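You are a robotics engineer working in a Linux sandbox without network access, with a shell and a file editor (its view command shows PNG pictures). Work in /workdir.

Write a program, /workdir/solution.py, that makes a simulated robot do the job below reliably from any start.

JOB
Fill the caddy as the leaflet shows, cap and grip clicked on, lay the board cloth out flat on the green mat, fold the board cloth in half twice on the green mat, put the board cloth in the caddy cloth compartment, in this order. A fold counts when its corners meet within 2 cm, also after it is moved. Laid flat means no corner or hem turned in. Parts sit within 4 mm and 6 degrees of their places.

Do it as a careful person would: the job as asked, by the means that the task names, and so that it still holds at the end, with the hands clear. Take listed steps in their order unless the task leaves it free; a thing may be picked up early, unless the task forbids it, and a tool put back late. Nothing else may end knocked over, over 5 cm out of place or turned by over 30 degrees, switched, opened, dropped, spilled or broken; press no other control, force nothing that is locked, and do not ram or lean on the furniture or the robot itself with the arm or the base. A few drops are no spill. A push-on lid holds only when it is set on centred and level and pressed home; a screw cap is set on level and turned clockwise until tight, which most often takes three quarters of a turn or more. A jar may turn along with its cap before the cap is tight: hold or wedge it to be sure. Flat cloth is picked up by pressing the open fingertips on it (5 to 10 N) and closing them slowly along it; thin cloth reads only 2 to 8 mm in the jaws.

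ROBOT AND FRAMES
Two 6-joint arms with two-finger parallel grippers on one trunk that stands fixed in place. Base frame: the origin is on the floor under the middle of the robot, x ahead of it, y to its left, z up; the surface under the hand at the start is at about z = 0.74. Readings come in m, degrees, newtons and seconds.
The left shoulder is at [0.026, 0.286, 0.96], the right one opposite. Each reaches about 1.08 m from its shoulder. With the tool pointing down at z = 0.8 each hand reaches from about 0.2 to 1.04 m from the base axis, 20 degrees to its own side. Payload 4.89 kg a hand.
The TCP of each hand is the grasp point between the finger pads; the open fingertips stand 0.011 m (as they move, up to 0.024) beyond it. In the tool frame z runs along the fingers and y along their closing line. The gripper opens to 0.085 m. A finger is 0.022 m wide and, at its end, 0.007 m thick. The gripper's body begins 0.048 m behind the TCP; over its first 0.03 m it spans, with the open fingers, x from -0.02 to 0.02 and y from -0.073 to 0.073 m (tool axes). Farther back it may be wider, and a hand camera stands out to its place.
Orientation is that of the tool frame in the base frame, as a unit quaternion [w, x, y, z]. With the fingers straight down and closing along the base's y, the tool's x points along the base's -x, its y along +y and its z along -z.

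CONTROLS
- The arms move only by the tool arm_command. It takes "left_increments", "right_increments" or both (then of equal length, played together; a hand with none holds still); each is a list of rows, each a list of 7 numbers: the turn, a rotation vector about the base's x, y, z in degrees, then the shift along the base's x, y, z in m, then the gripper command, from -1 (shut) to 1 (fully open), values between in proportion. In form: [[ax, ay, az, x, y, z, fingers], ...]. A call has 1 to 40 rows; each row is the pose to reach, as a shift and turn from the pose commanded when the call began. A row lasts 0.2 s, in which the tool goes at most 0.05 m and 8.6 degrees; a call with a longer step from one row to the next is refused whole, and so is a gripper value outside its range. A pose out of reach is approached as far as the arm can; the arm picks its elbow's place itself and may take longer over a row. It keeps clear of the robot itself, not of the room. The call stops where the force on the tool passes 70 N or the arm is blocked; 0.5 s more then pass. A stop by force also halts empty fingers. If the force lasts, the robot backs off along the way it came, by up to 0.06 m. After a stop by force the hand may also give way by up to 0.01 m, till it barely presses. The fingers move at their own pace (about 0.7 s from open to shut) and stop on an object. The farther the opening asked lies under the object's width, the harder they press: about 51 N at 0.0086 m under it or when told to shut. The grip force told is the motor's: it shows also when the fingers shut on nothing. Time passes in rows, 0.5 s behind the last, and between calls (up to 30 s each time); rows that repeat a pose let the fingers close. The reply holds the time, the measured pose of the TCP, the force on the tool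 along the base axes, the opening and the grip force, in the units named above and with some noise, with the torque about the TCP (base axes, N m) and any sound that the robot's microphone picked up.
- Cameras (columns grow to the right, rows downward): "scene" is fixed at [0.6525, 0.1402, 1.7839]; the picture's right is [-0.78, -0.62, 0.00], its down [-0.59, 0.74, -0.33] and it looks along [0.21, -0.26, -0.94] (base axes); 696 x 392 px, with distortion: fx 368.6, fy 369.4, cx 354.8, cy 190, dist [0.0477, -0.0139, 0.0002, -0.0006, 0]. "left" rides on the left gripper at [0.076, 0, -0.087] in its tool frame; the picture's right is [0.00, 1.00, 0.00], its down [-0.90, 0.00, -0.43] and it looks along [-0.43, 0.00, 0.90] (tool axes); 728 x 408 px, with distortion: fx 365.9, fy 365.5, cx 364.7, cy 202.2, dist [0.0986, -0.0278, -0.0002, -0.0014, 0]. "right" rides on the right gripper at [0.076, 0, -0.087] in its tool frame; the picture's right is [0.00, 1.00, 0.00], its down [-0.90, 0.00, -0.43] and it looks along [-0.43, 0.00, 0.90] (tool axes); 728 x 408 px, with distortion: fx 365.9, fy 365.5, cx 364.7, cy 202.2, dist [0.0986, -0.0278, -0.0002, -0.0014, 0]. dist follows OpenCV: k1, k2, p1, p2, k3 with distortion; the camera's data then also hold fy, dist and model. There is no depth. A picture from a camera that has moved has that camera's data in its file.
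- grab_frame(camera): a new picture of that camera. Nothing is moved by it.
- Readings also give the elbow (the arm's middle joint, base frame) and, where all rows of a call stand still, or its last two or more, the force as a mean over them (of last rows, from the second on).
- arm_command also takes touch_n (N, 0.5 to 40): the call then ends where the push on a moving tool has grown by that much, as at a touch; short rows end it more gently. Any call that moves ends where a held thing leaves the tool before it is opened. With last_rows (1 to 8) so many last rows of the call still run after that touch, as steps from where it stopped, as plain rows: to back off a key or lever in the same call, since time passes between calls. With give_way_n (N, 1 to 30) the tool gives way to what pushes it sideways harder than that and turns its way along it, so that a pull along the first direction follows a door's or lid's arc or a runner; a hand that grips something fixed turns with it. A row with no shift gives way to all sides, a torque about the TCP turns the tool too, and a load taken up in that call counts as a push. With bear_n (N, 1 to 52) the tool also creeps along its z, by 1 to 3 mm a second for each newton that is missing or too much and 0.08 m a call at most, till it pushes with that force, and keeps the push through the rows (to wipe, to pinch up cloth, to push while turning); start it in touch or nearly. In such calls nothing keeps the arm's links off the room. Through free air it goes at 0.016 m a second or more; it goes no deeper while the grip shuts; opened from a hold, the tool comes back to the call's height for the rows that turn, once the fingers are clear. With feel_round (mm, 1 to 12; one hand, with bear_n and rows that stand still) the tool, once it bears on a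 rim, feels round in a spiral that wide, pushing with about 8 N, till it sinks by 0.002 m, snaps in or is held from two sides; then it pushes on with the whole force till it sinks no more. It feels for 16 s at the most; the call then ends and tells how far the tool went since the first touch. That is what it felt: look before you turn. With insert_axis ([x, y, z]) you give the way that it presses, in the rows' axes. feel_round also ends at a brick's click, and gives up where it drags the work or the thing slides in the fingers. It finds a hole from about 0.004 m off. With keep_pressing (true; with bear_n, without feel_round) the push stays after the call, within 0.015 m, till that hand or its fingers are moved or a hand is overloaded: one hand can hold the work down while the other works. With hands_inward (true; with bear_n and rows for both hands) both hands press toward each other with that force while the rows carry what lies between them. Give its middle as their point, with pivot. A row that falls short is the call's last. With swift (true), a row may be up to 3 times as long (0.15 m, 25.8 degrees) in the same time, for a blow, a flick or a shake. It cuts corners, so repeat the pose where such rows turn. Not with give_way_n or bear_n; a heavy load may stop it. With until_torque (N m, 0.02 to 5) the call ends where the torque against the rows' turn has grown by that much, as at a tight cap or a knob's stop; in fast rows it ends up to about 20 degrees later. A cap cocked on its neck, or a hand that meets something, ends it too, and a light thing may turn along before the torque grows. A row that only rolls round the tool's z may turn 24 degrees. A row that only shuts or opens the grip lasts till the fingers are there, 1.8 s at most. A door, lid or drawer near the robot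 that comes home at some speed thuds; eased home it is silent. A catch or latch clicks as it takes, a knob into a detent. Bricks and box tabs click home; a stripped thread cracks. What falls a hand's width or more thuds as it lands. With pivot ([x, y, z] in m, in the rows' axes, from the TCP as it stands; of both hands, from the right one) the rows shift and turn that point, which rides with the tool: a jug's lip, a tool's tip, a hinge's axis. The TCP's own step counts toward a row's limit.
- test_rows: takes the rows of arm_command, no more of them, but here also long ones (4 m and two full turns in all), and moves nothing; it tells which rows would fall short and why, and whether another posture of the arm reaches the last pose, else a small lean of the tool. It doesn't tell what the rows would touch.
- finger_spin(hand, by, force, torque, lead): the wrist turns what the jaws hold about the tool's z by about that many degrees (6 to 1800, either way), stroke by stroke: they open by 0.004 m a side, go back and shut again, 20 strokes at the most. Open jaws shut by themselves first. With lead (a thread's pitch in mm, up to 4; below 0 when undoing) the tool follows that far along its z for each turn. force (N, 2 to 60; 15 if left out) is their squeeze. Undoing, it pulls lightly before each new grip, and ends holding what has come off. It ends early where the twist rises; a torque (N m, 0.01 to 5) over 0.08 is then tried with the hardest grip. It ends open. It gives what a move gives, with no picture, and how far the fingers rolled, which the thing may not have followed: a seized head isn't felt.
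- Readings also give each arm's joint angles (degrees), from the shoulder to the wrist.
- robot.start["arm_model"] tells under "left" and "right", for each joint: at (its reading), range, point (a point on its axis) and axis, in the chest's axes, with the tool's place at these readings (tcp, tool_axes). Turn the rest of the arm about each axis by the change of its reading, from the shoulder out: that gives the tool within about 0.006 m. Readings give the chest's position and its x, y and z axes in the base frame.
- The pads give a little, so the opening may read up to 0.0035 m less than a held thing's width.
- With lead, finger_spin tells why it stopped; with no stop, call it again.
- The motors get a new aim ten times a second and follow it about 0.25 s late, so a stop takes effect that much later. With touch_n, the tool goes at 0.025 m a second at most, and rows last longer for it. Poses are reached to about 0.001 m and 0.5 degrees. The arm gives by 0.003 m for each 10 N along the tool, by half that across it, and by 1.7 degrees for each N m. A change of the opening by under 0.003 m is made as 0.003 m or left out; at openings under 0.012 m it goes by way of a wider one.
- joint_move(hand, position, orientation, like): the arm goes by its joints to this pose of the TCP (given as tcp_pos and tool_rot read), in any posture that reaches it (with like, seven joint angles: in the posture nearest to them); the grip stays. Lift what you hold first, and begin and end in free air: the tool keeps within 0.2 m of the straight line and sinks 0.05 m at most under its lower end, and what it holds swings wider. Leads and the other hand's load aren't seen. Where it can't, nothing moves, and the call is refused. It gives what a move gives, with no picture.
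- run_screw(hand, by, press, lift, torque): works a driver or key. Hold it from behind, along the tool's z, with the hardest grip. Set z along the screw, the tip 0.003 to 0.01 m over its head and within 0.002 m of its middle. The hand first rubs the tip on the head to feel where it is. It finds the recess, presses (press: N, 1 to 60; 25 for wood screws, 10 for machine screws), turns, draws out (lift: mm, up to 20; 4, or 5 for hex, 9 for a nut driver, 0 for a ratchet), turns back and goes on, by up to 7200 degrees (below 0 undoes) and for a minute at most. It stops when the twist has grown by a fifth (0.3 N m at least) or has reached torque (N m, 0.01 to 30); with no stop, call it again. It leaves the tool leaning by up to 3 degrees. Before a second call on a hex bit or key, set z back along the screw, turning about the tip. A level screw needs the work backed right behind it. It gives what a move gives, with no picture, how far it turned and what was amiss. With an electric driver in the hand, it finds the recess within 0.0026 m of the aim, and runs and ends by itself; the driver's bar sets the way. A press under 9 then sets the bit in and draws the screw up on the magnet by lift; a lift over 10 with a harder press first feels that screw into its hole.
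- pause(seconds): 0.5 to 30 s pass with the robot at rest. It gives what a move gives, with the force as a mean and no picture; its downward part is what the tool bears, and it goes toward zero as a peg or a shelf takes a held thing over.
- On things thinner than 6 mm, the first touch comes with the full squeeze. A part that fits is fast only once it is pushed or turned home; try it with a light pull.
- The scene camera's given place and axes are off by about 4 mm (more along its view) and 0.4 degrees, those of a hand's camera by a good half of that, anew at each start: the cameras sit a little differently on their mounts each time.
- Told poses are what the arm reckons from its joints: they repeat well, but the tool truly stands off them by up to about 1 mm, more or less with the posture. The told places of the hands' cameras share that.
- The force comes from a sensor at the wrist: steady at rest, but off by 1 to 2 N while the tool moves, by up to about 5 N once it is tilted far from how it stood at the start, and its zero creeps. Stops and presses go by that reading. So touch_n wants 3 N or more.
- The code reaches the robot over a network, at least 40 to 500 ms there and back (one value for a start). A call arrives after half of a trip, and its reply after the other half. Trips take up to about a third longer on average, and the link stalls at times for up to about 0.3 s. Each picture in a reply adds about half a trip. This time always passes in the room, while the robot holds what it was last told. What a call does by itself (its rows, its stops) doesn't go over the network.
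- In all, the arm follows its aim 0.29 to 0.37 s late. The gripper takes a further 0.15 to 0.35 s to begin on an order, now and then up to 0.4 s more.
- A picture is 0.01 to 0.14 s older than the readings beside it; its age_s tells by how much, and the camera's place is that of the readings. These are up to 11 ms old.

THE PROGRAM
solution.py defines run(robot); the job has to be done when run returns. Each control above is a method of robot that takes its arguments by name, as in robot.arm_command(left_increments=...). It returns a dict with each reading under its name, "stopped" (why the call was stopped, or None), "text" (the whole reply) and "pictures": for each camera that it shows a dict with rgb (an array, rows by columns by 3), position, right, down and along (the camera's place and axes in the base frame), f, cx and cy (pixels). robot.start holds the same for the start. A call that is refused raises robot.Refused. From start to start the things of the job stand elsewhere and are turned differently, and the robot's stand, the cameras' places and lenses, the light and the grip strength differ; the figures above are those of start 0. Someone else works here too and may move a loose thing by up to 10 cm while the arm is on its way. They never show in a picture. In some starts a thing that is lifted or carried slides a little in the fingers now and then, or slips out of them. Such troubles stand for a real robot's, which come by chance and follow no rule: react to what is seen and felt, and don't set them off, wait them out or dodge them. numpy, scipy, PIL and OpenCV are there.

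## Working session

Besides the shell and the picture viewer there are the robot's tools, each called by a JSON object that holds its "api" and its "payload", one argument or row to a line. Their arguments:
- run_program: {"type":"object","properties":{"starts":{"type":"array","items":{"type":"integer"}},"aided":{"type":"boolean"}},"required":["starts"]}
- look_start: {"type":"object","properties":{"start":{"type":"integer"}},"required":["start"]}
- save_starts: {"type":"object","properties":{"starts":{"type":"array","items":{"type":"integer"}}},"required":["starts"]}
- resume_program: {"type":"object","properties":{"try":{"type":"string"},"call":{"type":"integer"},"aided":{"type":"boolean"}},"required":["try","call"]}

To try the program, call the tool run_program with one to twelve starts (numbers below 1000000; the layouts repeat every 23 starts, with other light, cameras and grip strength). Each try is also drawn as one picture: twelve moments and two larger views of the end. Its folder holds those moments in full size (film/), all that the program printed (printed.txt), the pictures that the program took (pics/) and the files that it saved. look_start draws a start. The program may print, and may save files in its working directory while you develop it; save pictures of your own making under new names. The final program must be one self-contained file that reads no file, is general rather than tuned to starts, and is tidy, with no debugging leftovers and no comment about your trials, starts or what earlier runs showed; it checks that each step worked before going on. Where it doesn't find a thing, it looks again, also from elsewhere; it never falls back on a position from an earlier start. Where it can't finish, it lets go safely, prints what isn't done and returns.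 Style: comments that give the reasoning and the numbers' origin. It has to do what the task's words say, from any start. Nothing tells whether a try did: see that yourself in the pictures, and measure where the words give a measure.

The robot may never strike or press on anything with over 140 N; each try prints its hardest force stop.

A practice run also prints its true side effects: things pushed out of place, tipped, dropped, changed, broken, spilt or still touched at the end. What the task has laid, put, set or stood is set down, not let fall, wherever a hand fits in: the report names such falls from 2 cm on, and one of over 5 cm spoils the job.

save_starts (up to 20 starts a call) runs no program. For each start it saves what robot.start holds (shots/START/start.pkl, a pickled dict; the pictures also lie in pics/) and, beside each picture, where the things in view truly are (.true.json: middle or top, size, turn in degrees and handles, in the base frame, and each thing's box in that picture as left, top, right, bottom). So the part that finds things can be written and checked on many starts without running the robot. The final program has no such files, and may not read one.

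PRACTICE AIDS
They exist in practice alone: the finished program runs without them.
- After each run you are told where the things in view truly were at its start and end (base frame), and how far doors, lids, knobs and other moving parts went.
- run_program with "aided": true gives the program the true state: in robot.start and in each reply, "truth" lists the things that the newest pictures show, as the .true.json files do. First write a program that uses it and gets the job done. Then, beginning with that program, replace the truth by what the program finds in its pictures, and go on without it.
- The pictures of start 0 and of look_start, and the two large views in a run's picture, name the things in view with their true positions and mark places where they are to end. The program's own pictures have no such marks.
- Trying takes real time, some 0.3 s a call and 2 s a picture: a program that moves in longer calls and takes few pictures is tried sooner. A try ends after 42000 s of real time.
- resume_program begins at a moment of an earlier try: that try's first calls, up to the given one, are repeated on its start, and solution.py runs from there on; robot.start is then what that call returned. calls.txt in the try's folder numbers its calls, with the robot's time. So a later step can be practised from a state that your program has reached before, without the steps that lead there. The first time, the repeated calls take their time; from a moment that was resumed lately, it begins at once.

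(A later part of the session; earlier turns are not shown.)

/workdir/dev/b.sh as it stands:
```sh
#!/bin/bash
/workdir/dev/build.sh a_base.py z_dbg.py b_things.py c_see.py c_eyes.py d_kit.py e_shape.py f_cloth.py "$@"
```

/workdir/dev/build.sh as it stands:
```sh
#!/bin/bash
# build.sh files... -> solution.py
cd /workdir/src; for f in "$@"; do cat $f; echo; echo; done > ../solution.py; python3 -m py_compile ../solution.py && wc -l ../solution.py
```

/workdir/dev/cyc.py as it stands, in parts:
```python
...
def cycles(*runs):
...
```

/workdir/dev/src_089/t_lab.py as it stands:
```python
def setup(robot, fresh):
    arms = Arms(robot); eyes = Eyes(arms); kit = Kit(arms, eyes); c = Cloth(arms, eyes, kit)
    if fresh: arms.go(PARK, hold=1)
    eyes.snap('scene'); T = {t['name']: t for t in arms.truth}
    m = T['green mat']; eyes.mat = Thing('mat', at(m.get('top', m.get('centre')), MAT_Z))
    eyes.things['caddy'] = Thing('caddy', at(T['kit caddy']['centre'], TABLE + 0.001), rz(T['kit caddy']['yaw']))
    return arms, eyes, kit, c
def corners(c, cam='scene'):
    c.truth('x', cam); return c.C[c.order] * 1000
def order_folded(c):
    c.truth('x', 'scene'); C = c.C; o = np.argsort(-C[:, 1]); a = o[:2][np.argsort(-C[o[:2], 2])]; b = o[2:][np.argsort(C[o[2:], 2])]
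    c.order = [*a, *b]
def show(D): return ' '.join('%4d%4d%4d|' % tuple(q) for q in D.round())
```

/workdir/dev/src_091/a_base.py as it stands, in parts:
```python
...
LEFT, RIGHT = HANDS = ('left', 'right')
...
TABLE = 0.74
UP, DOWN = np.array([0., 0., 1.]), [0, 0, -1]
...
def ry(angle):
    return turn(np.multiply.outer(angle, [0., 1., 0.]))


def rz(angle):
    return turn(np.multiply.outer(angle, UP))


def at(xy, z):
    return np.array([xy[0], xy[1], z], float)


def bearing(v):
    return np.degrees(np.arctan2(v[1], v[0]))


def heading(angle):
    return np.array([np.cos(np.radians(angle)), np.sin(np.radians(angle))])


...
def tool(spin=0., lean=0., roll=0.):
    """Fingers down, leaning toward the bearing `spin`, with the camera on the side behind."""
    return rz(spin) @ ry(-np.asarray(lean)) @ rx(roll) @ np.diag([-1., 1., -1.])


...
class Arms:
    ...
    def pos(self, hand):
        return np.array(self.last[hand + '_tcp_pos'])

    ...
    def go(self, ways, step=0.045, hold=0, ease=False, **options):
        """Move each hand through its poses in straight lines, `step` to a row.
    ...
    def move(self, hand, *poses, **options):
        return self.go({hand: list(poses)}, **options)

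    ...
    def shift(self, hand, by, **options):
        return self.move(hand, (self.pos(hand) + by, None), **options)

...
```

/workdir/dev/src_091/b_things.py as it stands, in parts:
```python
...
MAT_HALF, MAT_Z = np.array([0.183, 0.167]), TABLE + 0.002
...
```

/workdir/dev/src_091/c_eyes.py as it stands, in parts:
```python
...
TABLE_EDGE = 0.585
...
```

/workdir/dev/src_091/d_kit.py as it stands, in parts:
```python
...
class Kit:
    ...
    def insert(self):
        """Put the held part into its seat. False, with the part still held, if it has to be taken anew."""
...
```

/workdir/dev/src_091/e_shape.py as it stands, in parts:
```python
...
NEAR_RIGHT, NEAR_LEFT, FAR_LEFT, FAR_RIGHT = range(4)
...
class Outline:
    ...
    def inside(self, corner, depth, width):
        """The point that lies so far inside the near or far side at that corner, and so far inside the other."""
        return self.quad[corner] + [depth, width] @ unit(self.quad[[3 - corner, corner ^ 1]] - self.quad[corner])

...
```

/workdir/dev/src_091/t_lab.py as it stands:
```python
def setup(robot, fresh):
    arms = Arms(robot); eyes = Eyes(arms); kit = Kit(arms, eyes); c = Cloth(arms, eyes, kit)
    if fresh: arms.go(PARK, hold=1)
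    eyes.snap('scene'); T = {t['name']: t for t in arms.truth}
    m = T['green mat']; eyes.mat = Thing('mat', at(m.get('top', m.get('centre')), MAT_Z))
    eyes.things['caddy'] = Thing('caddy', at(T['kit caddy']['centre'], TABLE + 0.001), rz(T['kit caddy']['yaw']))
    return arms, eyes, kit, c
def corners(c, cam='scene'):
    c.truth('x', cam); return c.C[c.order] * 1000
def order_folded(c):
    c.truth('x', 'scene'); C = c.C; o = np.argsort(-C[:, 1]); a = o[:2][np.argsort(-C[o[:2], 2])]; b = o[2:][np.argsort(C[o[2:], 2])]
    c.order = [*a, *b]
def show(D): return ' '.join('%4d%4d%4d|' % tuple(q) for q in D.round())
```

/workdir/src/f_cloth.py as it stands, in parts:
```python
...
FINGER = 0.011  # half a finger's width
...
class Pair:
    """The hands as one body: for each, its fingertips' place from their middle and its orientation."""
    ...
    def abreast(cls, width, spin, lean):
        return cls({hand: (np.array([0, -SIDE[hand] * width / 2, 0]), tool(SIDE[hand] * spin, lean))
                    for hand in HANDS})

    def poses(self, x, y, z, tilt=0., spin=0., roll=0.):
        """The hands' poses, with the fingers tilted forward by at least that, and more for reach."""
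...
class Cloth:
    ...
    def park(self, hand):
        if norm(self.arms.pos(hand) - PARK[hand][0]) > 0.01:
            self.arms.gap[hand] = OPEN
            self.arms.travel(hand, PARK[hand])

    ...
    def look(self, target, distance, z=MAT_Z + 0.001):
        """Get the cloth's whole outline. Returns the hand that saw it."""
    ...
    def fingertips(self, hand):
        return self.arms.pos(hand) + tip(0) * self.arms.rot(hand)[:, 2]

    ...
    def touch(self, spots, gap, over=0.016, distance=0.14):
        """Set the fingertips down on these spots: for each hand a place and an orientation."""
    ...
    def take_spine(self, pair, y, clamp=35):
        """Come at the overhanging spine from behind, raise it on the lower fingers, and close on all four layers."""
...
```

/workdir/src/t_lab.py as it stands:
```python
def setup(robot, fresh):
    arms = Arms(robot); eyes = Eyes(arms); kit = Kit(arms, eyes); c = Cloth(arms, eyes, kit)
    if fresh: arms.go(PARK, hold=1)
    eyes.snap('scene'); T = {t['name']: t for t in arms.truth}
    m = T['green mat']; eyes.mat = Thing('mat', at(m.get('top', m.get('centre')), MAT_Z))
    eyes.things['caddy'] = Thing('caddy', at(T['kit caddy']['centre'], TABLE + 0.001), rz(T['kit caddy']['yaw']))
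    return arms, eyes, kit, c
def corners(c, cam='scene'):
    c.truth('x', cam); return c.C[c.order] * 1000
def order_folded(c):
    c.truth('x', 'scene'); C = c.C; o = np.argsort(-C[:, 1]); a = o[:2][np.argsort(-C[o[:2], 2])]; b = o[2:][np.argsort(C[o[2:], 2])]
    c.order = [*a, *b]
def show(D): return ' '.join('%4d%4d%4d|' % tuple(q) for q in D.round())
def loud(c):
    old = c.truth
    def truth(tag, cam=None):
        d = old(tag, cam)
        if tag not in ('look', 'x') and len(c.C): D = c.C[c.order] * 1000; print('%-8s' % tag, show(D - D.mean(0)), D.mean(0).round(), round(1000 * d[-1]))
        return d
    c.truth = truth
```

View /workdir/dev/a.png

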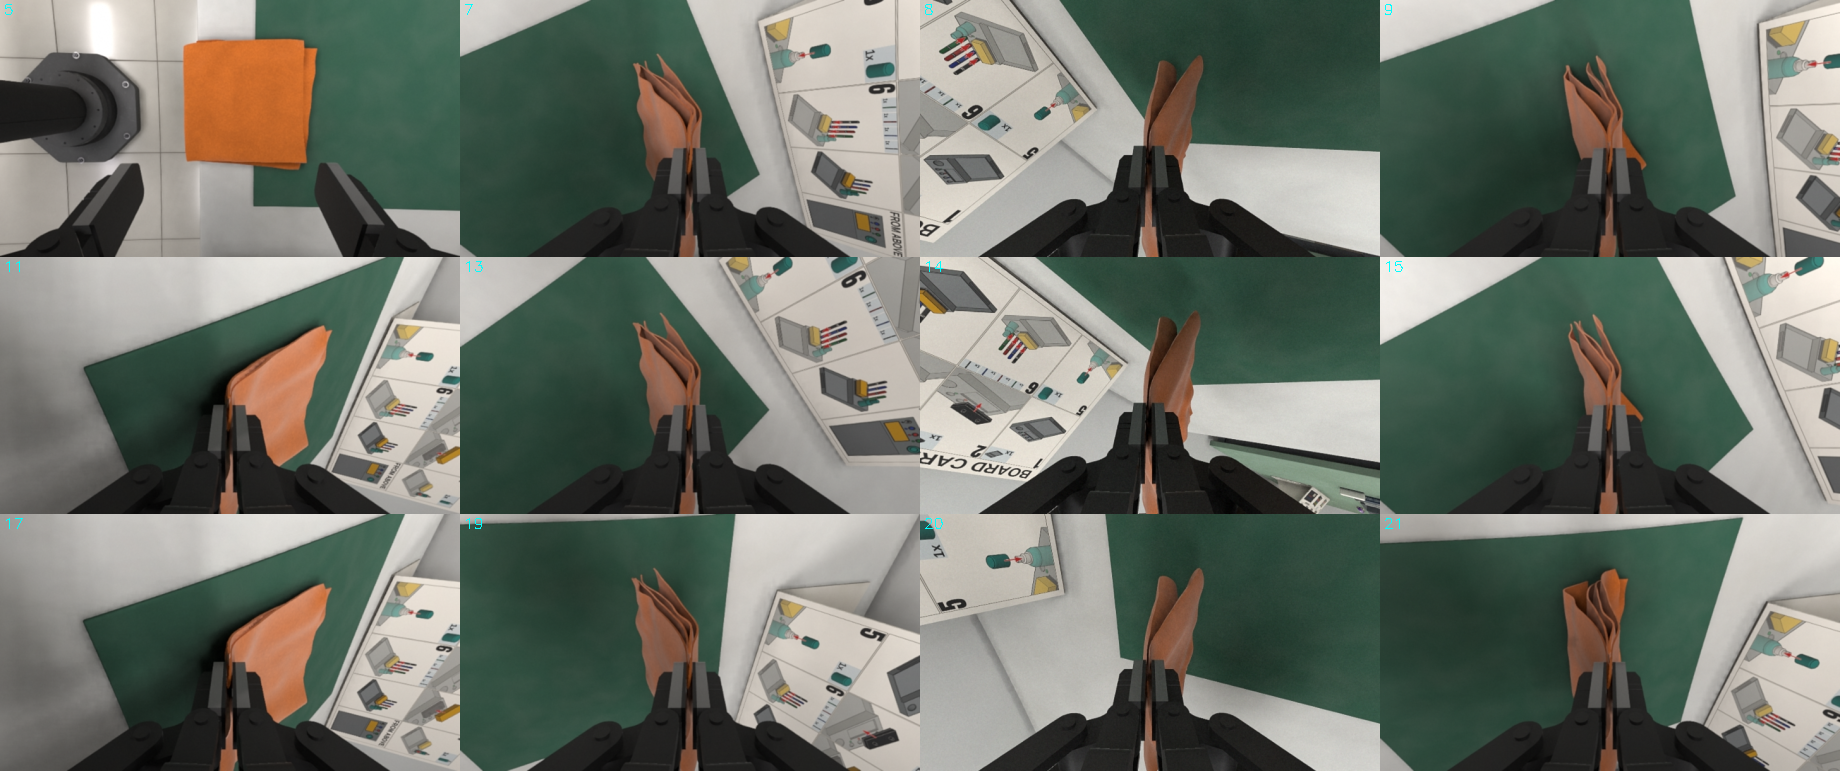

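```bash
cd /workdir; for r in 081 082 083 084 087 088 089 090; do d=$(ls -d runs/${r}_start* | head -1); echo "=== $d"; awk '/^def run\(robot/{f=1} f' $d/solution.py | cut -c1-190 | head -24;  done 2>/dev/null | head -150
```

```text
=== runs/081_start36
def run(robot):
    arms = Arms(robot); eyes = Eyes(arms); kit = Kit(arms, eyes); c = Cloth(arms, eyes, kit)
    arms.go(PARK, hold=1); eyes.find_mat(eyes.snap('scene'))
    def z(tag):
        c.truth(tag, 'scene'); print(tag, '%.0f' % arms.last['time'], ((c.C[:, 2] - MAT_Z) * 1000).round(), c.C[:, :2].round(3).tolist())
    z('start')
    for k in np.argsort(-c.C[:, 2])[:2]:
        mid = c.C.mean(0)[:2]; q = c.C[k, :2]; out = unit(q - mid); hand = LEFT if q[1] > mid[1] else RIGHT
        R = c.orientation(hand, [q + 0.02 * out], [bearing(out)], range(0, 46, 3), 0)
        print(hand, 'lean', np.degrees(np.arccos(-R[2, 2])))
        def peek():
            arms.gap[hand] = OPEN
            Rp = tool(bearing(out) + SIDE[hand] * 60, 40)
            arms.travel(hand, (at(q, 0.75) - 0.07 * Rp[:, 2], Rp)); eyes.snap(hand)
            arms.travel(hand, hovering(q, R, 0))
        arms.travel(hand, hovering(q, R, 0)); peek()
        for inside, force, secs, stroke in ((0.012, 6, 0.4, 0), (0.012, 25, 4, 0), (0.025, 25, 4, 0), (0.045, 2, 0.4, 0.045)):
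            q = c.C[k, :2]
            c.touch({hand: (q + (FINGER - inside) * out, R)}, 0, over=0.035, distance=0.06)
            arms.shift(hand, at(stroke * out, 0), step=0.006, hold=int(secs / 0.2), bear_n=force, insert_axis=DOWN)
            z('  pressed')
            arms.shift(hand, 0.04 * UP, hold=3)
            z('after %s' % ((inside, force, secs, stroke),))
        peek(); c.park(hand)
=== runs/082_start36
def run(robot):
    arms = Arms(robot); eyes = Eyes(arms); kit = Kit(arms, eyes); c = Cloth(arms, eyes, kit)
    arms.go(PARK, hold=1); eyes.snap('scene'); eyes.mat = Thing('mat', np.array([t for t in arms.truth if t['name'] == 'green mat'][0]['top']))
    def z(tag):
        c.truth(tag, 'scene'); print(tag, '%.0f' % arms.last['time'], ((c.C[:, 2] - MAT_Z) * 1000).round(), c.C[:, :2].round(3).tolist())
    z('start')
    for k in np.argsort(-c.C[:, 2])[:2]:
        mid = c.C.mean(0)[:2]; q = c.C[k, :2]; out = unit(q - mid); hand = LEFT if q[1] > mid[1] else RIGHT
        R = c.orientation(hand, [q + 0.02 * out], [bearing(out)], range(0, 46, 3), 0)
        print(hand, 'lean', np.degrees(np.arccos(-R[2, 2])))
        def peek():
            arms.gap[hand] = OPEN
            Rp = tool(bearing(out) + SIDE[hand] * 60, 40)
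            arms.travel(hand, (at(q, 0.75) - 0.07 * Rp[:, 2], Rp)); eyes.snap(hand)
            arms.travel(hand, hovering(q, R, 0))
        arms.travel(hand, hovering(q, R, 0)); peek()
        for inside, force, secs, stroke in ((0.012, 6, 0.4, 0), (0.012, 25, 4, 0), (0.025, 25, 4, 0), (0.045, 2, 0.4, 0.045)):
            q = c.C[k, :2]
            c.touch({hand: (q + (FINGER - inside) * out, R)}, 0, over=0.035, distance=0.06)
            arms.shift(hand, at(stroke * out, 0), step=0.006, hold=int(secs / 0.2), bear_n=force, insert_axis=DOWN)
            z('  pressed')
            arms.shift(hand, 0.04 * UP, hold=3)
            z('after %s' % ((inside, force, secs, stroke),))
        peek(); c.park(hand)
=== runs/083_start36
def run(robot):
    arms = Arms(robot); eyes = Eyes(arms); kit = Kit(arms, eyes); c = Cloth(arms, eyes, kit)
    arms.go(PARK, hold=1); eyes.snap('scene'); eyes.mat = Thing('mat', np.array([t for t in arms.truth if t['name'] == 'green mat'][0]['top']))
    def z(tag):
        c.truth(tag, 'scene'); print(tag, '%.0f' % arms.last['time'], ((c.C[:, 2] - MAT_Z) * 1000).round(), c.C[:, :2].round(3).tolist())
    z('start')
    for k in np.argsort(-c.C[:, 2])[:2]:
        mid = c.C.mean(0)[:2]; q = c.C[k, :2]; out = unit(q - mid); hand = LEFT if q[1] > mid[1] else RIGHT
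        R = c.orientation(hand, [q + 0.02 * out], [0, SIDE[hand] * 15], range(3, 46, 3), 0)
        print(hand, 'lean', np.degrees(np.arccos(-R[2, 2])))
        def peek():
            arms.gap[hand] = OPEN
            Rp = tool(SIDE[hand] * 35, 45)
            arms.travel(hand, (at(q, 0.75) - 0.07 * Rp[:, 2], Rp)); eyes.snap(hand)
            arms.travel(hand, hovering(q, R, 0))
        arms.travel(hand, hovering(q, R, 0)); peek()
        for inside, force, secs, stroke in ((0.012, 6, 0.4, 0), (0.012, 25, 4, 0), (0.025, 25, 4, 0), (0.045, 2, 0.4, 0.045)):
            q = c.C[k, :2]
            c.touch({hand: (q - inside * out + FINGER * unit(R[:2, 2]), R)}, 0, over=0.035, distance=0.06)
            arms.shift(hand, at(stroke * out, 0), step=0.006, hold=int(secs / 0.2), bear_n=force, insert_axis=DOWN)
            z('  pressed')
            arms.shift(hand, 0.04 * UP, hold=3)
            z('after %s' % ((inside, force, secs, stroke),))
        peek(); c.park(hand)
=== runs/084_start23
def run(robot):
    arms = Arms(robot); eyes = Eyes(arms); kit = Kit(arms, eyes); c = Cloth(arms, eyes, kit)
    arms.gap = {LEFT: 0, RIGHT: 0}
    eyes.snap('scene'); t = [t for t in arms.truth if t['name'] == 'kit caddy'][0]
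    wall, y = t['centre'][0] + 0.047, t['centre'][1] - 0.005
    c.truth('x'); order = np.argsort(c.C[:, 0])
    def z(tag):
        c.truth(tag, 'scene'); D = c.C[order]
        print('%-6s' % tag, ' '.join('%4d%4d%4d|' % tuple(q) for q in ((D - [wall, y, 0.744]) * 1000).round()), 'max %d' % (1000 * max(norm(a - b) for a in D for b in D)))
    pair = Pair.abreast(0.118, 90, 11)
    go = lambda stops, step=0.015: arms.go(pair.ways([(wall + a, y, b, t) for a, b, t in stops]), step=step, hold=1)
    end = [(-0.13, 0.778, 30), (-0.155, 0.76, 35)]
    V = dict(A=[[(-0.04, 0.887, 28), (0.002, 0.887, 30), (-0.002, 0.868, 30)], [(-0.035, 0.85, 28)], [(-0.08, 0.82, 28), *end]],
             B=[[(-0.04, 0.965, 28), (0.012, 0.965, 30), (0.008, 0.925, 30)], [(-0.015, 0.885, 30)], [(-0.045, 0.84, 28)], [(-0.085, 0.805, 28), *end]],
             C=[[(-0.022, 0.9, 30), (-0.022, 0.878, 30)], [(-0.045, 0.858, 28)], [(-0.085, 0.82, 28), *end]],
             D=[[(0.005, 0.915, 30), (0, 0.895, 30)], [(-0.035, 0.855, 28)], [(-0.08, 0.815, 28), *end]])
    for k, v in enumerate('BDCABDC'):
        if k < 4:
            for j, part in enumerate(V[v]): go(part); z(v + str(j))
        else: go(sum(V[v], [])); z(v)
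        go([(-0.12, 0.82, 30), (-0.05, 0.92, 25)], 0.02)
    z('over')


=== runs/087_start81
def run(robot):
    arms, eyes, kit, c = setup(robot, True)
    c.calibrate(); c.spread()
    q = c.C - c.C.mean(0); c.order = [int(np.argmax(q[:, 0] * a + q[:, 1] * b)) for a, b in ((1, 1), (-1, 1), (-1, -1), (1, -1))]
    c.fold_once(); print('FOLDED', arms.last['time'], c.order, show(corners(c)))
    for lean, force, gap in ((0, 8, .04), (0, 25, .04), (0, 45, .04), (20, 4, .04), (20, 12, .04), (33, 4, .04), (33, 10, .04), (45, 4, .04), (45, 10, .04), (33, 20, .04)):
        D0 = corners(c); hem = D0[:, :2].mean(0) / 1000
        R = tool(0, lean)
        c.touch({LEFT: (hem - [0.03 - (FINGER if lean else 0), 0], R)}, gap, distance=0.05)
        arms.grip({LEFT: 0}, rows=5, hold=2, bear_n=force, insert_axis=DOWN)
        g, z = arms.opening(LEFT), c.fingertips(LEFT)[2] - FINGER * np.sin(np.radians(lean))
        D1 = corners(c, LEFT)
        arms.grip({LEFT: gap}, rows=5, hold=2, bear_n=force, insert_axis=DOWN)
        arms.shift(LEFT, 0.03 * UP)
        print(lean, force, 'gap', g, 'z %.4f' % z, show(D1 - D0), ' after', show(corners(c) - D0))


=== runs/088_start81
def run(robot):
    arms, eyes, kit, c = setup(robot, False); c.order = [1, 0, 3, 2]
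    D0 = corners(c); hem = D0[:, :2].mean(0) / 1000; print(show(D0))
    for spin, lean, force, way in ((0, 33, 4, (-1, 0)), (0, 33, 4, (1, 0)), (90, 33, 4, (-1, 0)), (90, 33, 4, (1, 0)), (90, 33, 12, (-1, 0)), (90, 33, 12, (1, 0)), (0, 0, 4, (-1, 0)), (0, 0,
        D0 = corners(c); R = tool(-spin, lean)
        c.touch({LEFT: (hem + [-0.03, 0.1] + FINGER * heading(-spin), R)}, 0.02, distance=0.05)
        f0 = arms.force(LEFT)
        arms.shift(LEFT, at(0.008 * np.array(way), 0), step=0.003, hold=2, bear_n=force, insert_axis=DOWN)
        f = arms.force(LEFT)
        arms.shift(LEFT, 0.03 * UP)
        print('slide', spin, lean, force, way, f, show(corners(c) - D0))
    for dy, lean, force in ((0.09, 33, 4), (0, 45, 8), (-0.09, 33, 2)):
        D0 = corners(c); R = tool(0, lean)
        c.touch({LEFT: (hem + [FINGER - 0.025, dy], R)}, 0.04, distance=0.05)
        arms.grip({LEFT: 0}, rows=12, hold=2, bear_n=force, insert_axis=DOWN)
        g = arms.opening(LEFT); D1 = corners(c, LEFT)
        arms.shift(LEFT, 0.004 * UP); arms.grip({LEFT: 0.04}, rows=2); arms.shift(LEFT, 0.04 * UP)
        print(lean, force, 'gap', g, show(D1 - D0), ' after', show(corners(c, LEFT) - D0))


=== runs/089_start81
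def run(robot):
    arms, eyes, kit, c = setup(robot, False); c.order = [1, 0, 3, 2]
    eyes.mounts[LEFT] = np.array([0.0027, 0.0015, 0.0095, -0.179, -0.0528, -0.1461])
    old = c.truth
    def truth(tag, cam=None):
        d = old(tag, cam)
        if tag not in ('look', 'x') and len(c.C): D = c.C[c.order] * 1000; print('%-8s' % tag, show(D - (D.mean(0) if d[-1] < 0.1 else [800, 0, 742])), round(1000 * d[-1]))
        return d
    c.truth = truth
    c.look([0.77, c.y], 0.42)
```

```bash
cd /workdir; cut -c1-60 runs/083_start36/printed.txt; echo; awk '/^def run\(robot/{f=1} f' runs/090_start81/solution.py | cut -c1-200; cat runs/090_start81/printed.txt; awk '/^def run\(robot/{f=1} f' runs/092_start81/solution.py | cut -c1-200;  cat runs/092_start81/printed.txt
```

```text
start 552 [ 9.  1.  1. 11.] [[0.958, 0.255], [0.664, 0.261],
right lean 17.999999999999986
  pressed 570 [9. 1. 1. 1.] [[0.958, 0.255], [0.664, 0.261],
after (0.012, 6, 0.4, 0) 572 [9. 1. 1. 9.] [[0.958, 0.255], 
  pressed 582 [9. 1. 1. 1.] [[0.958, 0.255], [0.664, 0.261],
after (0.012, 25, 4, 0) 584 [9. 1. 1. 9.] [[0.958, 0.255], [
  pressed 594 [ 9.  1.  1. 10.] [[0.958, 0.255], [0.664, 0.2
after (0.025, 25, 4, 0) 596 [9. 1. 1. 9.] [[0.958, 0.255], [
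  pressed 604 [7. 1. 1. 9.] [[0.982, 0.228], [0.69, 0.233], 
after (0.045, 2, 0.4, 0.045) 606 [7. 1. 1. 9.] [[0.982, 0.22
left lean 8.999999999999984
  pressed 635 [0. 1. 1. 9.] [[0.983, 0.229], [0.69, 0.233], 
after (0.012, 6, 0.4, 0) 637 [6. 1. 1. 9.] [[0.982, 0.229], 
  pressed 647 [0. 1. 1. 9.] [[0.983, 0.229], [0.69, 0.233], 
after (0.012, 25, 4, 0) 649 [6. 1. 1. 9.] [[0.982, 0.229], [
  pressed 659 [4. 1. 1. 9.] [[0.983, 0.229], [0.69, 0.233], 
after (0.025, 25, 4, 0) 661 [7. 1. 1. 9.] [[0.982, 0.229], [
  pressed 668 [10.  1.  1.  9.] [[1.01, 0.257], [0.716, 0.25
after (0.045, 2, 0.4, 0.045) 670 [8. 1. 1. 9.] [[1.01, 0.256
waited 682 [8. 1. 1. 9.] [[1.01, 0.256], [0.716, 0.256], [0.

def run(robot):
    arms, eyes, kit, c = setup(robot, False); c.order = [1, 0, 3, 2]
    eyes.mounts[LEFT] = np.array([0.0027, 0.0015, 0.0095, -0.179, -0.0528, -0.1461])
    old = c.truth
    def truth(tag, cam=None):
        d = old(tag, cam)
        if tag not in ('look', 'x') and len(c.C): D = c.C[c.order] * 1000; print('%-8s' % tag, show(D - (D.mean(0) if d[-1] < 0.1 else [800, 0, 742])), round(1000 * d[-1]))
        return d
    c.truth = truth
    c.look([0.77, 0.03], 0.3, MAT_Z + 0.004)
    c.stow()


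  scooped [0.0063, 0.0048]
scooped    -6  -4  -2|    6  -4  -2|    7   0   2|   -6   6   2| 16
lifted     -6  -8  -4|   -6  -2  -5|    3   0  -3|    9  10  13| 28
over       -6  -7  -4|   -5  -3  -6|    4   0  -3|    8  10  14| 28
layB       -3  -4  -2|    5  -4  -1|    6   0   1|   -7   8   3| 17
layB       -6  -3  -2|    6  -4  -2|    6   0   0|   -6   8   2| 18
layT       -9  -2  -1|    7  -5  -1|    8  -1   0|   -6   9   2| 19
layT       -9  -3  -1|    7  -5  -1|    7   0   0|   -6   9   2| 19
layB       -7  -3  -1|    2  -1   0|   10  -3  -1|   -5   6   3| 18
layT       -4  -6  -1|    4  -4  -1|    6   1   0|   -6   9   2| 17
STOWED     -4  -6  -1|    4  -4  -1|    6   1   0|   -6   9   2| 17
Traceback (most recent call last):
  File "solution.py", line 2267, in run
    c.stow()
    ~~~~~~^^
  File "solution.py", line 2221, in stow
    raise Spoilt
<run_path>.Spoilt
def run(robot):
    arms, eyes, kit, c = setup(robot, False); c.order = [1, 0, 3, 2]
    eyes.mounts[LEFT] = np.array([0.0027, 0.0015, 0.0095, -0.179, -0.0528, -0.1461])
    def state(tag, cam='scene'):
        D = corners(c, cam); print('%-8s' % tag, show(D - D.mean(0)), D.mean(0).round(), round(max(norm(a - b) for a in D for b in D)), 'hand', (1000 * arms.pos(RIGHT)).round(1), arms.force(RIGHT))
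    def drag(inside, by, force, lean=20, step=0.006):
        c.look([0.72, 0.03], 0.3, MAT_Z + 0.003)
        quad = c.seen.quad; spin = bearing(quad[NEAR_LEFT] - quad[NEAR_RIGHT]) - 90
        print('spine', quad[:2].round(4).tolist(), 'drag', inside, by, force)
        c.park(LEFT)
        R = tool(spin, lean); xy = quad[:2].mean(0) + (inside + FINGER * heading(lean)[0]) * heading(spin)
        c.touch({RIGHT: (xy, R)}, 0.08, over=0.025)
        state('touched', RIGHT)
        arms.move(RIGHT, *[(arms.pos(RIGHT) + [x, 0, 0], None) for x in (0, 0, -by)], step=step, hold=2, bear_n=force, insert_axis=DOWN)
        state('dragged', RIGHT)
        arms.shift(RIGHT, 0.1 * UP); state('up')
    state('start')
    drag(0.007, 0.02, 5)
    drag(0.011, 0.02, 8)
    drag(0.009, 0.05, 8, step=0.003)
    drag(0.022, 0.03, 5)


start      -6  -2  -3|    3   0  -2|    5   2   2|   -1   0   3| [846. 100. 746.] 13 hand [ 550.2 -449.8 1020.3] [-0.3  0.1  0.8]
spine [[0.7045, -0.0449], [0.6975, 0.1004]] drag 0.007 0.02 5
touched    -6  -2  -3|    4  -1  -2|    4   2   2|   -2   0   3| [846. 101. 746.] 12 hand [714.2  28.5 760.3] [-1.1  0.8  2.9]
dragged    -2  -2  -3|    5  -1  -2|    5   1   3|   -7   1   3| [830. 101. 746.] 13 hand [695.1  28.2 759.7] [3.01 1.39 4.92]
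up         -3  -2  -3|    5  -1  -2|    5   1   3|   -8   2   3| [830. 101. 746.] 14 hand [694.   28.1 858.2] [-1.3  0.7  0.3]
spine [[0.6894, -0.046], [0.6801, 0.0999]] drag 0.011 0.02 8
touched    -3  -2  -3|    5  -1  -2|    5   1   3|   -8   2   3| [830. 101. 746.] 14 hand [702.2  27.9 761. ] [-1.1  0.8  3.2]
dragged    -2   0  -3|    5  -2  -2|    5   0   3|   -8   2   3| [819.  96. 746.] 14 hand [684.5  27.5 759.8] [5.09 1.46 7.61]
up         -2   0  -3|    6   0  -2|    6   0   3|   -8   1   3| [818.  95. 746.] 15 hand [681.9  27.4 856.1] [-0.8  1.3  1. ]
spine [[0.6721, -0.0466], [0.6689, 0.1009]] drag 0.009 0.05 8
touched    -2   0  -3|    6   0  -2|    6   0   3|   -8   1   3| [818.  95. 746.] 15 hand [685.5  27.7 761.5] [-1.3  0.4  3.1]
dragged    -2   0  -3|    5   0  -2|    5   0   3|   -9   0   3| [771. 106. 746.] 15 hand [635.9  27.9 757.7] [1.06 0.69 7.44]
up         -2   0  -3|    5   0  -2|    5   0   3|   -9   0   3| [770. 108. 746.] 15 hand [635.2  27.6 854.9] [-0.7  1.2  1.3]
spine [[0.6408, -0.047], [0.6219, 0.0989]] drag 0.022 0.03 5
touched    -2   0  -3|    5   0  -2|    5   0   3|   -9   0   3| [770. 108. 746.] 15 hand [659.6  30.1 761.3] [-1.2  0.5  3.5]
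dragged     1   2  -3|    6   0  -2|    6  -2   3|  -13   0   2| [747. 104. 746.] 19 hand [629.2  29.2 758.2] [0.24 0.8  4.71]
up          1   2  -3|    6   0  -2|    6  -2   3|  -13   0   3| [747. 104. 746.] 20 hand [628.7  29.3 856.6] [-0.8  1.1  0.5]
```

```bash
cd /workdir; cut -c1-150 runs/088_start81/printed.txt | head -12; cat > src/t_x.py <<'EOF'
LAB = True
def run(robot):
    arms, eyes, kit, c = setup(robot, False); c.order = [1, 0, 3, 2]; loud(c)
    eyes.mounts[LEFT] = np.array([0.0027,0.0015,0.0095,-0.179,-0.0528,-0.1461])
    def nudge(by, force, inside=(0.025, 0.025), floor=MAT_Z):
        top = c.C[c.order][3]; R = tool(0, 30)
        c.touch({LEFT: (top[:2] - inside + [FINGER, 0], R)}, 0, over=0.025, distance=0.06)
        arms.move(LEFT, *[(arms.pos(LEFT) + k * at(by, 0), None) for k in (0, 1)], step=0.003, hold=2, bear_n=force, insert_axis=DOWN)
        c.truth('pushed', LEFT)
        arms.shift(LEFT, 0.05 * UP); c.truth('nudged', LEFT)
    c.look([0.77, 0.03], 0.3, MAT_Z + 0.004); c.truth('start')
    nudge([0.007, 0], 3)
    c.look([0.77, 0.03], 0.3, MAT_Z + 0.004)
    quad = c.seen.quad; spin = bearing(quad[NEAR_LEFT] - quad[NEAR_RIGHT]) - 90; print('spine', quad[:2].round(4).tolist())
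    pair, tilt = Pair.abreast(0.11, 90, 10), 25
    middle, swing = at(quad[:2].mean(0) + (0.007 + 0.0063) * heading(spin), MAT_Z), rz(spin) @ ry(-tilt)
    arms.gap = {LEFT: 0, RIGHT: 0}
    arms.go(Pair.abreast(0.22, 90, 15).poses(*middle[:2], 0.93, 15))
    c.touch({hand: (middle + swing @ place, swing @ R) for hand, (place, R) in pair.hands.items()}, 0, over=0.022)
    c.truth('touched', LEFT)
    arms.go({hand: [(arms.pos(hand), None), (arms.pos(hand) + [TABLE_EDGE + 0.008 - c.fingertips(hand)[0], 0, 0], None)] for hand in HANDS}, step=0.008, hold=2, bear_n=6, insert_axis=DOWN)
    c.truth('dragged', LEFT); print([c.fingertips(h) for h in HANDS])
    arms.go({hand: (arms.pos(hand) + 0.12 * UP, None) for hand in HANDS})
    c.look([0.62, 0.03], 0.3, TABLE + 0.003); c.truth('edge'); print('spine', c.seen.quad[:2].round(4).tolist())
    nudge([0.007, 0], 3)
    c.look([0.62, 0.03], 0.3, TABLE + 0.003); print('spine', c.seen.quad[:2].round(4).tolist())
    c.park(LEFT)
    pair = Pair.abreast(0.118, 90, 11)
    c.take_spine(pair, c.seen.quad[:2, 1].mean() - 0.005, 55)
    c.truth('hang', LEFT)
EOF
dev/b.sh t_lab.py t_x.py
```

```text
 835 206 745|  833 209 744|  835 -87 744|  831 -90 745|
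slide 0 33 4 (-1, 0) [1.42 2.91 3.55]   -2  -2   0|    0   0  -1|    0   0   0|    1   1   0|
slide 0 33 4 (1, 0) [-1.84  2.7   3.6 ]    6   1   0|    0   0   1|    0   0   0|    0   0   0|
slide 90 33 4 (-1, 0) [1.28 2.44 3.89]   -5  -2  -1|   -4  -1   0|    0   0   0|    0   0   0|
slide 90 33 4 (1, 0) [-2.94  2.72  4.08]    6   0  -1|    0   0   0|    0   0   0|    0  -1   0|
slide 90 33 12 (-1, 0) [ 5.16  1.72 10.33]   -6   0   0|   -5   1   0|    0   1   0|    0   1   0|
slide 90 33 12 (1, 0) [-6.7   2.66 10.63]    5   0   0|    0  -1  -1|    0  -1   0|    0   0   0|
slide 0 0 4 (-1, 0) [0.9  1.88 3.87]   -4   1   0|    1   0   1|    0   1   0|    0   0   0|
slide 0 0 4 (1, 0) [-2.48  0.83  4.24]    5   0   0|    0   0  -1|    0  -1   0|    0   0   0|
33 4 gap 0.0021    0 -12   4|    2  -3   0|    0   2   1|   24  20  -2|  after    0   1   0|    2  -1   0|    0   2   1|   24  20  -2|
45 8 gap 0.0036    3  -1   0|    1   0   0|    0   0   0|   14  23   0|  after    3  -1   0|    1   0   0|    0   0  -1|   19  27   0|
33 2 gap 0.0024    0   0   0|    0   0   0|    1   1   0|   -9 -14   6|  after    0   0   0|    0   0   0|    0   1   0|   -8 -17   1|
2321 ../solution.py
```

{"api": "resume_program", "payload": {
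  "try": "089_start81",
  "call": 369,
  "aided": true
}}

```text
start 81: the program crashed; ended at 850 s after 43 calls; force stops 0; side effects: none; picture: runs/097_start81/film.png
truly, at the start (base frame, m): kit caddy middle [0.853, -0.157, 0.76], turned 156.0 degrees; kit pen middle [0.945, -0.478, 0.812], turned -90.0 degrees; kit pen middle [0.945, -0.386, 0.812], turned -90.0 degrees; kit pen middle [0.945, -0.524, 0.812], turned -90.0 degrees; kit pen middle [0.945, -0.432, 0.812], turned -90.0 degrees; cleaner bottle middle [1.102, -0.404, 0.798], turned 13.0 degrees; eraser pad middle [0.718, -0.5, 0.751], turned -18.0 degrees; spray cap middle [0.838, -0.606, 0.755], turned 59.0 degrees; eraser grip middle [0.686, -0.398, 0.751], turned -14.0 degrees; board cloth middle [0.832, 0.259, 0.759], its own corners [[0.74, 0.218, 0.743], [0.835, 0.244, 0.741], [0.939, 0.362, 0.741], [0.846, 0.171, 0.755]], 21% lying open; green mat top [0.835, 0.058, 0.742], turned -90.0 degrees; caddy cloth compartment top [0.874, -0.11, 0.746], turned 156.0 degrees
truly, at the end (base frame, m): kit caddy middle [0.755, -0.301, 0.758], turned -91.0 degrees; kit pen middle [0.89, -0.221, 0.812], turned 35.0 degrees; kit pen middle [0.89, -0.257, 0.812], turned 40.0 degrees; kit pen middle [0.889, -0.293, 0.812], turned 26.0 degrees; kit pen middle [0.888, -0.33, 0.812], turned 20.0 degrees; cleaner bottle middle [0.857, -0.377, 0.803], turned 136.0 degrees; eraser pad middle [0.837, -0.269, 0.782], turned 89.0 degrees; spray cap middle [0.857, -0.377, 0.851], turned -163.0 degrees; eraser grip middle [0.837, -0.269, 0.797], turned 89.0 degrees; board cloth middle [0.779, 0.029, 0.746], its own corners [[0.849, 0.1, 0.744], [0.84, 0.099, 0.743], [0.847, 0.101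, 0.748], [0.851, 0.102, 0.747]], 27% lying open; green mat top [0.835, 0.058, 0.742], turned -90.0 degrees; caddy cloth compartment top [0.703, -0.301, 0.744], turned -91.0 degrees
start      -6  -2  -3|    3   0  -2|    5   2   2|   -1   0   3| [846. 100. 746.] 13
pushed     -7  -2  -4|    2   0  -3|    4   2   1|    1   0   6| [848. 100. 747.] 13
nudged     -8  -1  -3|    2   0  -2|    4   3   1|    2  -1   3| [848. 100. 746.] 13
spine [[0.7059, -0.0443], [0.7014, 0.101]]
touched    -7  -1  -3|    2   0  -2|    5   3   2|   -1  -1   3| [847. 100. 746.] 14
dragged    -6  -2  -3|    4  -1  -2|    6   1   2|   -4   1   3| [846. 101. 746.] 12
[array([0.5938, 0.0845, 0.7426]), array([ 0.5938, -0.0261,  0.7428])]
edge       -6  -2  -3|    4  -1  -2|    6   1   2|   -4   1   3| [846. 101. 746.] 12
spine [[0.7037, -0.046], [0.6948, 0.1]]
pushed     -6  -2  -4|    2  -1  -2|    4   1   2|    1   1   4| [847. 101. 746.] 12
nudged     -7  -2  -2|    2   0  -2|    4   2   2|    0   0   2| [847. 100. 746.] 12
spine [[0.7046, -0.046], [0.6987, 0.1007]]
faces      -7  -2  -2|    2   0  -2|    4   2   2|    0   0   2| [847. 100. 746.] 12
Traceback (most recent call last):
  File "solution.py", line 2318, in run
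    c.take_spine(pair, c.seen.quad[:2, 1].mean() - 0.005, 55)
    ~~~~~~~~~~~~^^^^^^^^^^^^^^^^^^^^^^^^^^^^^^^^^^^^^^^^^^^^^
  File "solution.py", line 2226, in take_spine
    self.carry(pair.ways([(0.59, y, 0.78, 35), (0.63, y, 0.85, 30), (0.68, y, 0.92, 20)]), step=0.02, hold=2)
    ~~~~~~~~~~^^^^^^^^^^^^^^^^^^^^^^^^^^^^^^^^^^^^^^^^^^^^^^^^^^^^^^^^^^^^^^^^^^^^^^^^^^^^^^^^^^^^^^^^^^^^^^^
  File "solution.py", line 1831, in carry
    raise Spoilt
<run_path>.Spoilt
```

```bash
cd /workdir; cat > src/t_x.py <<'EOF'
LAB = True
def run(robot):
    arms, eyes, kit, c = setup(robot, False); c.order = [1, 0, 3, 2]; loud(c)
    eyes.mounts[LEFT] = np.array([0.0027,0.0015,0.0095,-0.179,-0.0528,-0.1461])
    target = [0.77, 0.03]
    for goal in (0.66, 0.567):
        c.look(target, 0.3, MAT_Z + 0.003); c.truth('start'); c.park(LEFT)
        quad = c.seen.quad; print('spine', quad[:2].round(4).tolist())
        R = tool(45, 20); spot = c.seen.inside(NEAR_RIGHT, 0.022, 0.022)
        c.touch({RIGHT: (spot + FINGER * heading(45), R)}, 0, over=0.022)
        c.truth('touched', RIGHT)
        by = (goal - quad[0, 0]) * np.array([1, 1, 0])
        arms.move(RIGHT, *[(arms.pos(RIGHT) + k * by, None) for k in (0, 0, 1)], step=0.008, hold=2, bear_n=6, insert_axis=DOWN)
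        c.truth('dragged', RIGHT)
        arms.shift(RIGHT, 0.1 * UP); target = quad.mean(0) + by[:2]
    c.look(target, 0.3, TABLE + 0.003); c.truth('edge'); print('spine', c.seen.quad[:2].round(4).tolist())
EOF
dev/b.sh t_lab.py t_x.py
```

```text
2307 ../solution.py
```

{"api": "resume_program", "payload": {
  "try": "089_start81",
  "call": 369,
  "aided": true
}}

```text
start 81: the program ran to its end; ended at 811 s after 25 calls; force stops 0; side effects: none; picture: runs/098_start81/film.png
truly, at the start (base frame, m): kit caddy middle [0.853, -0.157, 0.76], turned 156.0 degrees; kit pen middle [0.945, -0.478, 0.812], turned -90.0 degrees; kit pen middle [0.945, -0.386, 0.812], turned -90.0 degrees; kit pen middle [0.945, -0.524, 0.812], turned -90.0 degrees; kit pen middle [0.945, -0.432, 0.812], turned -90.0 degrees; cleaner bottle middle [1.102, -0.404, 0.798], turned 13.0 degrees; eraser pad middle [0.718, -0.5, 0.751], turned -18.0 degrees; spray cap middle [0.838, -0.606, 0.755], turned 59.0 degrees; eraser grip middle [0.686, -0.398, 0.751], turned -14.0 degrees; board cloth middle [0.832, 0.259, 0.759], its own corners [[0.74, 0.218, 0.743], [0.835, 0.244, 0.741], [0.939, 0.362, 0.741], [0.846, 0.171, 0.755]], 21% lying open; green mat top [0.835, 0.058, 0.742], turned -90.0 degrees; caddy cloth compartment top [0.874, -0.11, 0.746], turned 156.0 degrees
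truly, at the end (base frame, m): kit caddy middle [0.754, -0.302, 0.758], turned -91.0 degrees; kit pen middle [0.889, -0.221, 0.812], turned 36.0 degrees; kit pen middle [0.889, -0.257, 0.812], turned 40.0 degrees; kit pen middle [0.889, -0.293, 0.812], turned 26.0 degrees; kit pen middle [0.889, -0.33, 0.812], turned 20.0 degrees; cleaner bottle middle [0.857, -0.377, 0.803], turned 136.0 degrees; eraser pad middle [0.837, -0.269, 0.782], turned 89.0 degrees; spray cap middle [0.857, -0.377, 0.851], turned -163.0 degrees; eraser grip middle [0.837, -0.269, 0.797], turned 89.0 degrees; board cloth middle [0.657, -0.111, 0.747], its own corners [[0.715, 0.006, 0.743], [0.709, 0.008, 0.743], [0.71, -0.107, 0.748], [0.737, -0.105, 0.747]], 32% lying open; green mat top [0.835, 0.058, 0.742], turned -90.0 degrees
start      -6  -2  -3|    3   0  -2|    5   2   2|   -1   0   3| [846. 100. 746.] 13
spine [[0.7043, -0.0453], [0.6969, 0.1002]]
touched    -6  -2  -3|    3   0  -2|    5   2   2|   -2   0   3| [846. 100. 746.] 13
dragged    -1  19  -4|    5  16  -4|    8 -13   5|  -12 -21   2| [820.  73. 747.] 42
start      -2  18  -4|    4  14  -4|    8 -14   5|  -10 -19   2| [820.  74. 747.] 38
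spine [[0.7007, -0.0802], [0.6662, 0.065]]
touched    -2  18  -4|    4  14  -4|    8 -14   5|  -10 -19   2| [820.  74. 747.] 38
dragged    -8  58  -2|   -2  56  -2|   20 -56   2|   -9 -58   2| [717. -50. 746.] 117
edge       -9  58  -2|   -3  56  -2|   19 -56   2|   -8 -58   3| [718. -50. 745.] 116
spine [[0.6061, -0.2247], [0.5813, -0.0868]]
```

```bash
cd /workdir; cat > dev/x.py <<'EOF'
import sys,glob,re,ast,numpy as np
sys.path.insert(0,'/workdir/dev')
from cyc import *
C={(c['dir'],c['t']):c for c in cycles(*sys.argv[1:])}
rows=[]
for run in sys.argv[1:]:
  for d in sorted(glob.glob('/workdir/runs/%s_start*'%run)):
    act=''
    for l in open(d+'/log.txt'):
        if l.startswith('  pic'): pic=l.split()[1]
        if l.startswith('  seen'): miss=list(map(int,re.findall(r'\d+',l.split('missing')[1])))
        if l.startswith('FLAT'):
            c=C[d,int(l.split()[1])]; f=c.get('fold1')
            if f is None: continue
            a=(f[1]-f[0]); b=(f[2]-f[3]); sk=(a[1]+b[1])/2
            rows.append((miss[1],int(c['flat'][1,2]-742),round(a[0]),c['id'],pic,'NL')); rows.append((miss[0],int(c['flat'][2,2]-742),round(b[0]),c['id'],pic,'NR'))
for m in range(12):
    print(m,' '.join('z%d:%d%s'%(r[1],r[2],'(%s %s %s)'%r[3:] if r[2]<-7 else '') for r in rows if r[0]==m))
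EOF
python3 dev/x.py 091 093; grep -A40 DRAW runs/093_start121/log.txt | grep "seen area 0.08" | sed 's/.*sides//'
```

```text
0 
1 z4:-6 z1:1 z7:0
2 z1:21 z6:2 z2:-6 z1:3 z1:-4 z10:1 z4:0 z2:-4 z10:-1 z4:1 z1:1 z1:2 z1:-1 z6:2 z1:-2 z1:3 z1:1 z1:2 z5:2 z1:1 z4:3 z1:0
3 z1:2 z3:-6 z2:0 z1:-4 z1:-5 z1:6 z1:-2 z1:1 z8:-15(091_90 v157_left NR) z1:1 z1:-4 z5:14 z1:2 z1:2 z1:-1 z10:2 z1:-3 z4:-4 z1:-2 z6:-5 z10:1 z2:5 z5:-2 z6:0 z1:-6 z2:2 z3:0 z1:0 z1:2 z1:-2 z7:4
4 z1:-2 z1:-7 z1:2 z1:-1 z3:1 z6:-7 z14:-1 z1:1 z1:3 z1:-9(091_94 v073_left NL) z4:-6 z2:3 z1:-4 z5:2 z5:1 z1:-2 z1:3 z2:1 z2:-3 z6:2 z1:1 z1:-3 z2:1 z1:-4 z2:-2 z1:-16(093_114 v122_left NL) z2:-3 z1:-7 z1:0 z1:-5 z2:1
5 z1:-2 z4:-2 z4:-9(091_90 v170_left NR) z2:-68(091_91 v124_left NR) z5:1 z1:0 z1:-14(093_118 v153_left NL)
6 z1:2 z9:-1 z1:-13(091_90 v157_left NL) z1:-5
7 z1:-8(091_90 v170_left NL)
8 z1:-29(091_102 v096_left NL) z1:13 z1:-12(093_117 v092_left NR) z1:-8(093_117 v149_left NR)
9 z1:-18(093_126 v125_left NR)
10 
11 
 [293 290 292 295] missing [3 5 3 4]
 [293 290 292 295] missing [2 5 3 4]
 [292 277 289 293] missing [1 3 1 2]
 [287 285 290 293] missing [2 1 2 2]
 [287 285 289 292] missing [2 1 1 2]
 [293 279 289 294] missing [3 3 1 2]
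 [292 279 289 294] missing [3 3 1 2]
 [292 287 294 295] missing [2 2 2 6]
 [292 287 294 295] missing [3 2 2 3]
 [289 290 293 295] missing [5 1 2 5]
 [289 290 293 295] missing [5 1 3 3]
 [289 286 291 292] missing [4 3 2 3]
 [288 283 286 291] missing [3 2 2 6]
 [289 283 285 291] missing [3 3 2 2]
```

```bash
cd /workdir; cat > dev/x2.py <<'EOF'
import cv2,numpy as np,sys
ims=[]
for a in sys.argv[1:]:
    d,n=a.split(':'); im=cv2.imread('/workdir/runs/%s/t%03d.png'%(d.replace('_','_start'),int(n)))
    m=(im[...,2].astype(int)-im[...,0]>60); n_,lab,st,_=cv2.connectedComponentsWithStats(np.uint8(m)); x,y,w,h=st[1+st[1:,4].argmax(),:4]
    im=cv2.getRectSubPix(im,(330,330),(x+w/2,y+h/2)); im=cv2.resize(im,(440,440),interpolation=cv2.INTER_CUBIC); cv2.putText(im,a,(150,220),0,0.6,(255,255,255),1); ims.append(im)
while len(ims)%4: ims.append(ims[0]*0)
cv2.imwrite('/workdir/dev/a.png',np.vstack([np.hstack(ims[k:k+4]) for k in range(0,len(ims),4)]))
EOF
grep -B2 "seen area 0.08" runs/093_start121/log.txt | grep pic | awk '{print $2}' | tr '\n' ' '; grep -B1 "seen area 0.08" runs/093_start121/log.txt | head -2
```

```text
v076_left v077_left v084_left v091_left v092_left v099_left v100_left v112_left v113_left v120_left v121_left v128_left v135_left v136_left TRUE look 690 [[0.689, -0.144, 0.741], [0.583, 0.13, 0.742], [0.857, 0.237, 0.743], [0.963, -0.039, 0.743]] open 1.0000 top 0.7520 pairs [293, 294, 294, 296, 416, 416]
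  seen area 0.0855 quad [[0.69, -0.141], [0.586, 0.132], [0.857, 0.237], [0.965, -0.034]] sides [293 290 292 295] missing [3 5 3 4]
```

```bash
cd /workdir; python3 dev/x2.py 091_102:96 093_117:92 093_117:149 093_126:125 093_114:122 091_91:124 093_121:76 093_121:84 093_121:91 093_121:99 093_121:112 093_121:135; grep  "seen area 0.08" runs/093_start121/log.txt | cut -c1-100 | uniq
```

```text
  seen area 0.0855 quad [[0.69, -0.141], [0.586, 0.132], [0.857, 0.237], [0.965, -0.034]] sides [293
  seen area 0.0854 quad [[0.69, -0.141], [0.585, 0.132], [0.856, 0.236], [0.965, -0.034]] sides [293
  seen area 0.0827 quad [[0.69, -0.149], [0.569, 0.117], [0.826, 0.221], [0.96, -0.035]] sides [292 
  seen area 0.0834 quad [[0.69, -0.145], [0.57, 0.116], [0.832, 0.229], [0.96, -0.031]] sides [287 2
  seen area 0.0832 quad [[0.689, -0.145], [0.569, 0.116], [0.831, 0.228], [0.959, -0.032]] sides [28
  seen area 0.0832 quad [[0.69, -0.145], [0.573, 0.123], [0.831, 0.228], [0.961, -0.03]] sides [293 
  seen area 0.0831 quad [[0.69, -0.145], [0.572, 0.123], [0.831, 0.228], [0.96, -0.03]] sides [292 2
  seen area 0.0853 quad [[0.693, -0.142], [0.581, 0.128], [0.847, 0.236], [0.967, -0.033]] sides [29
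  seen area 0.0852 quad [[0.693, -0.142], [0.581, 0.128], [0.847, 0.236], [0.966, -0.032]] sides [29
  seen area 0.0850 quad [[0.688, -0.135], [0.584, 0.135], [0.855, 0.239], [0.965, -0.032]] sides [28
  seen area 0.0838 quad [[0.691, -0.137], [0.578, 0.129], [0.844, 0.235], [0.963, -0.031]] sides [28
  seen area 0.0821 quad [[0.697, -0.143], [0.577, 0.119], [0.839, 0.226], [0.965, -0.03]] sides [288
  seen area 0.0822 quad [[0.697, -0.143], [0.576, 0.119], [0.839, 0.226], [0.965, -0.03]] sides [289
```

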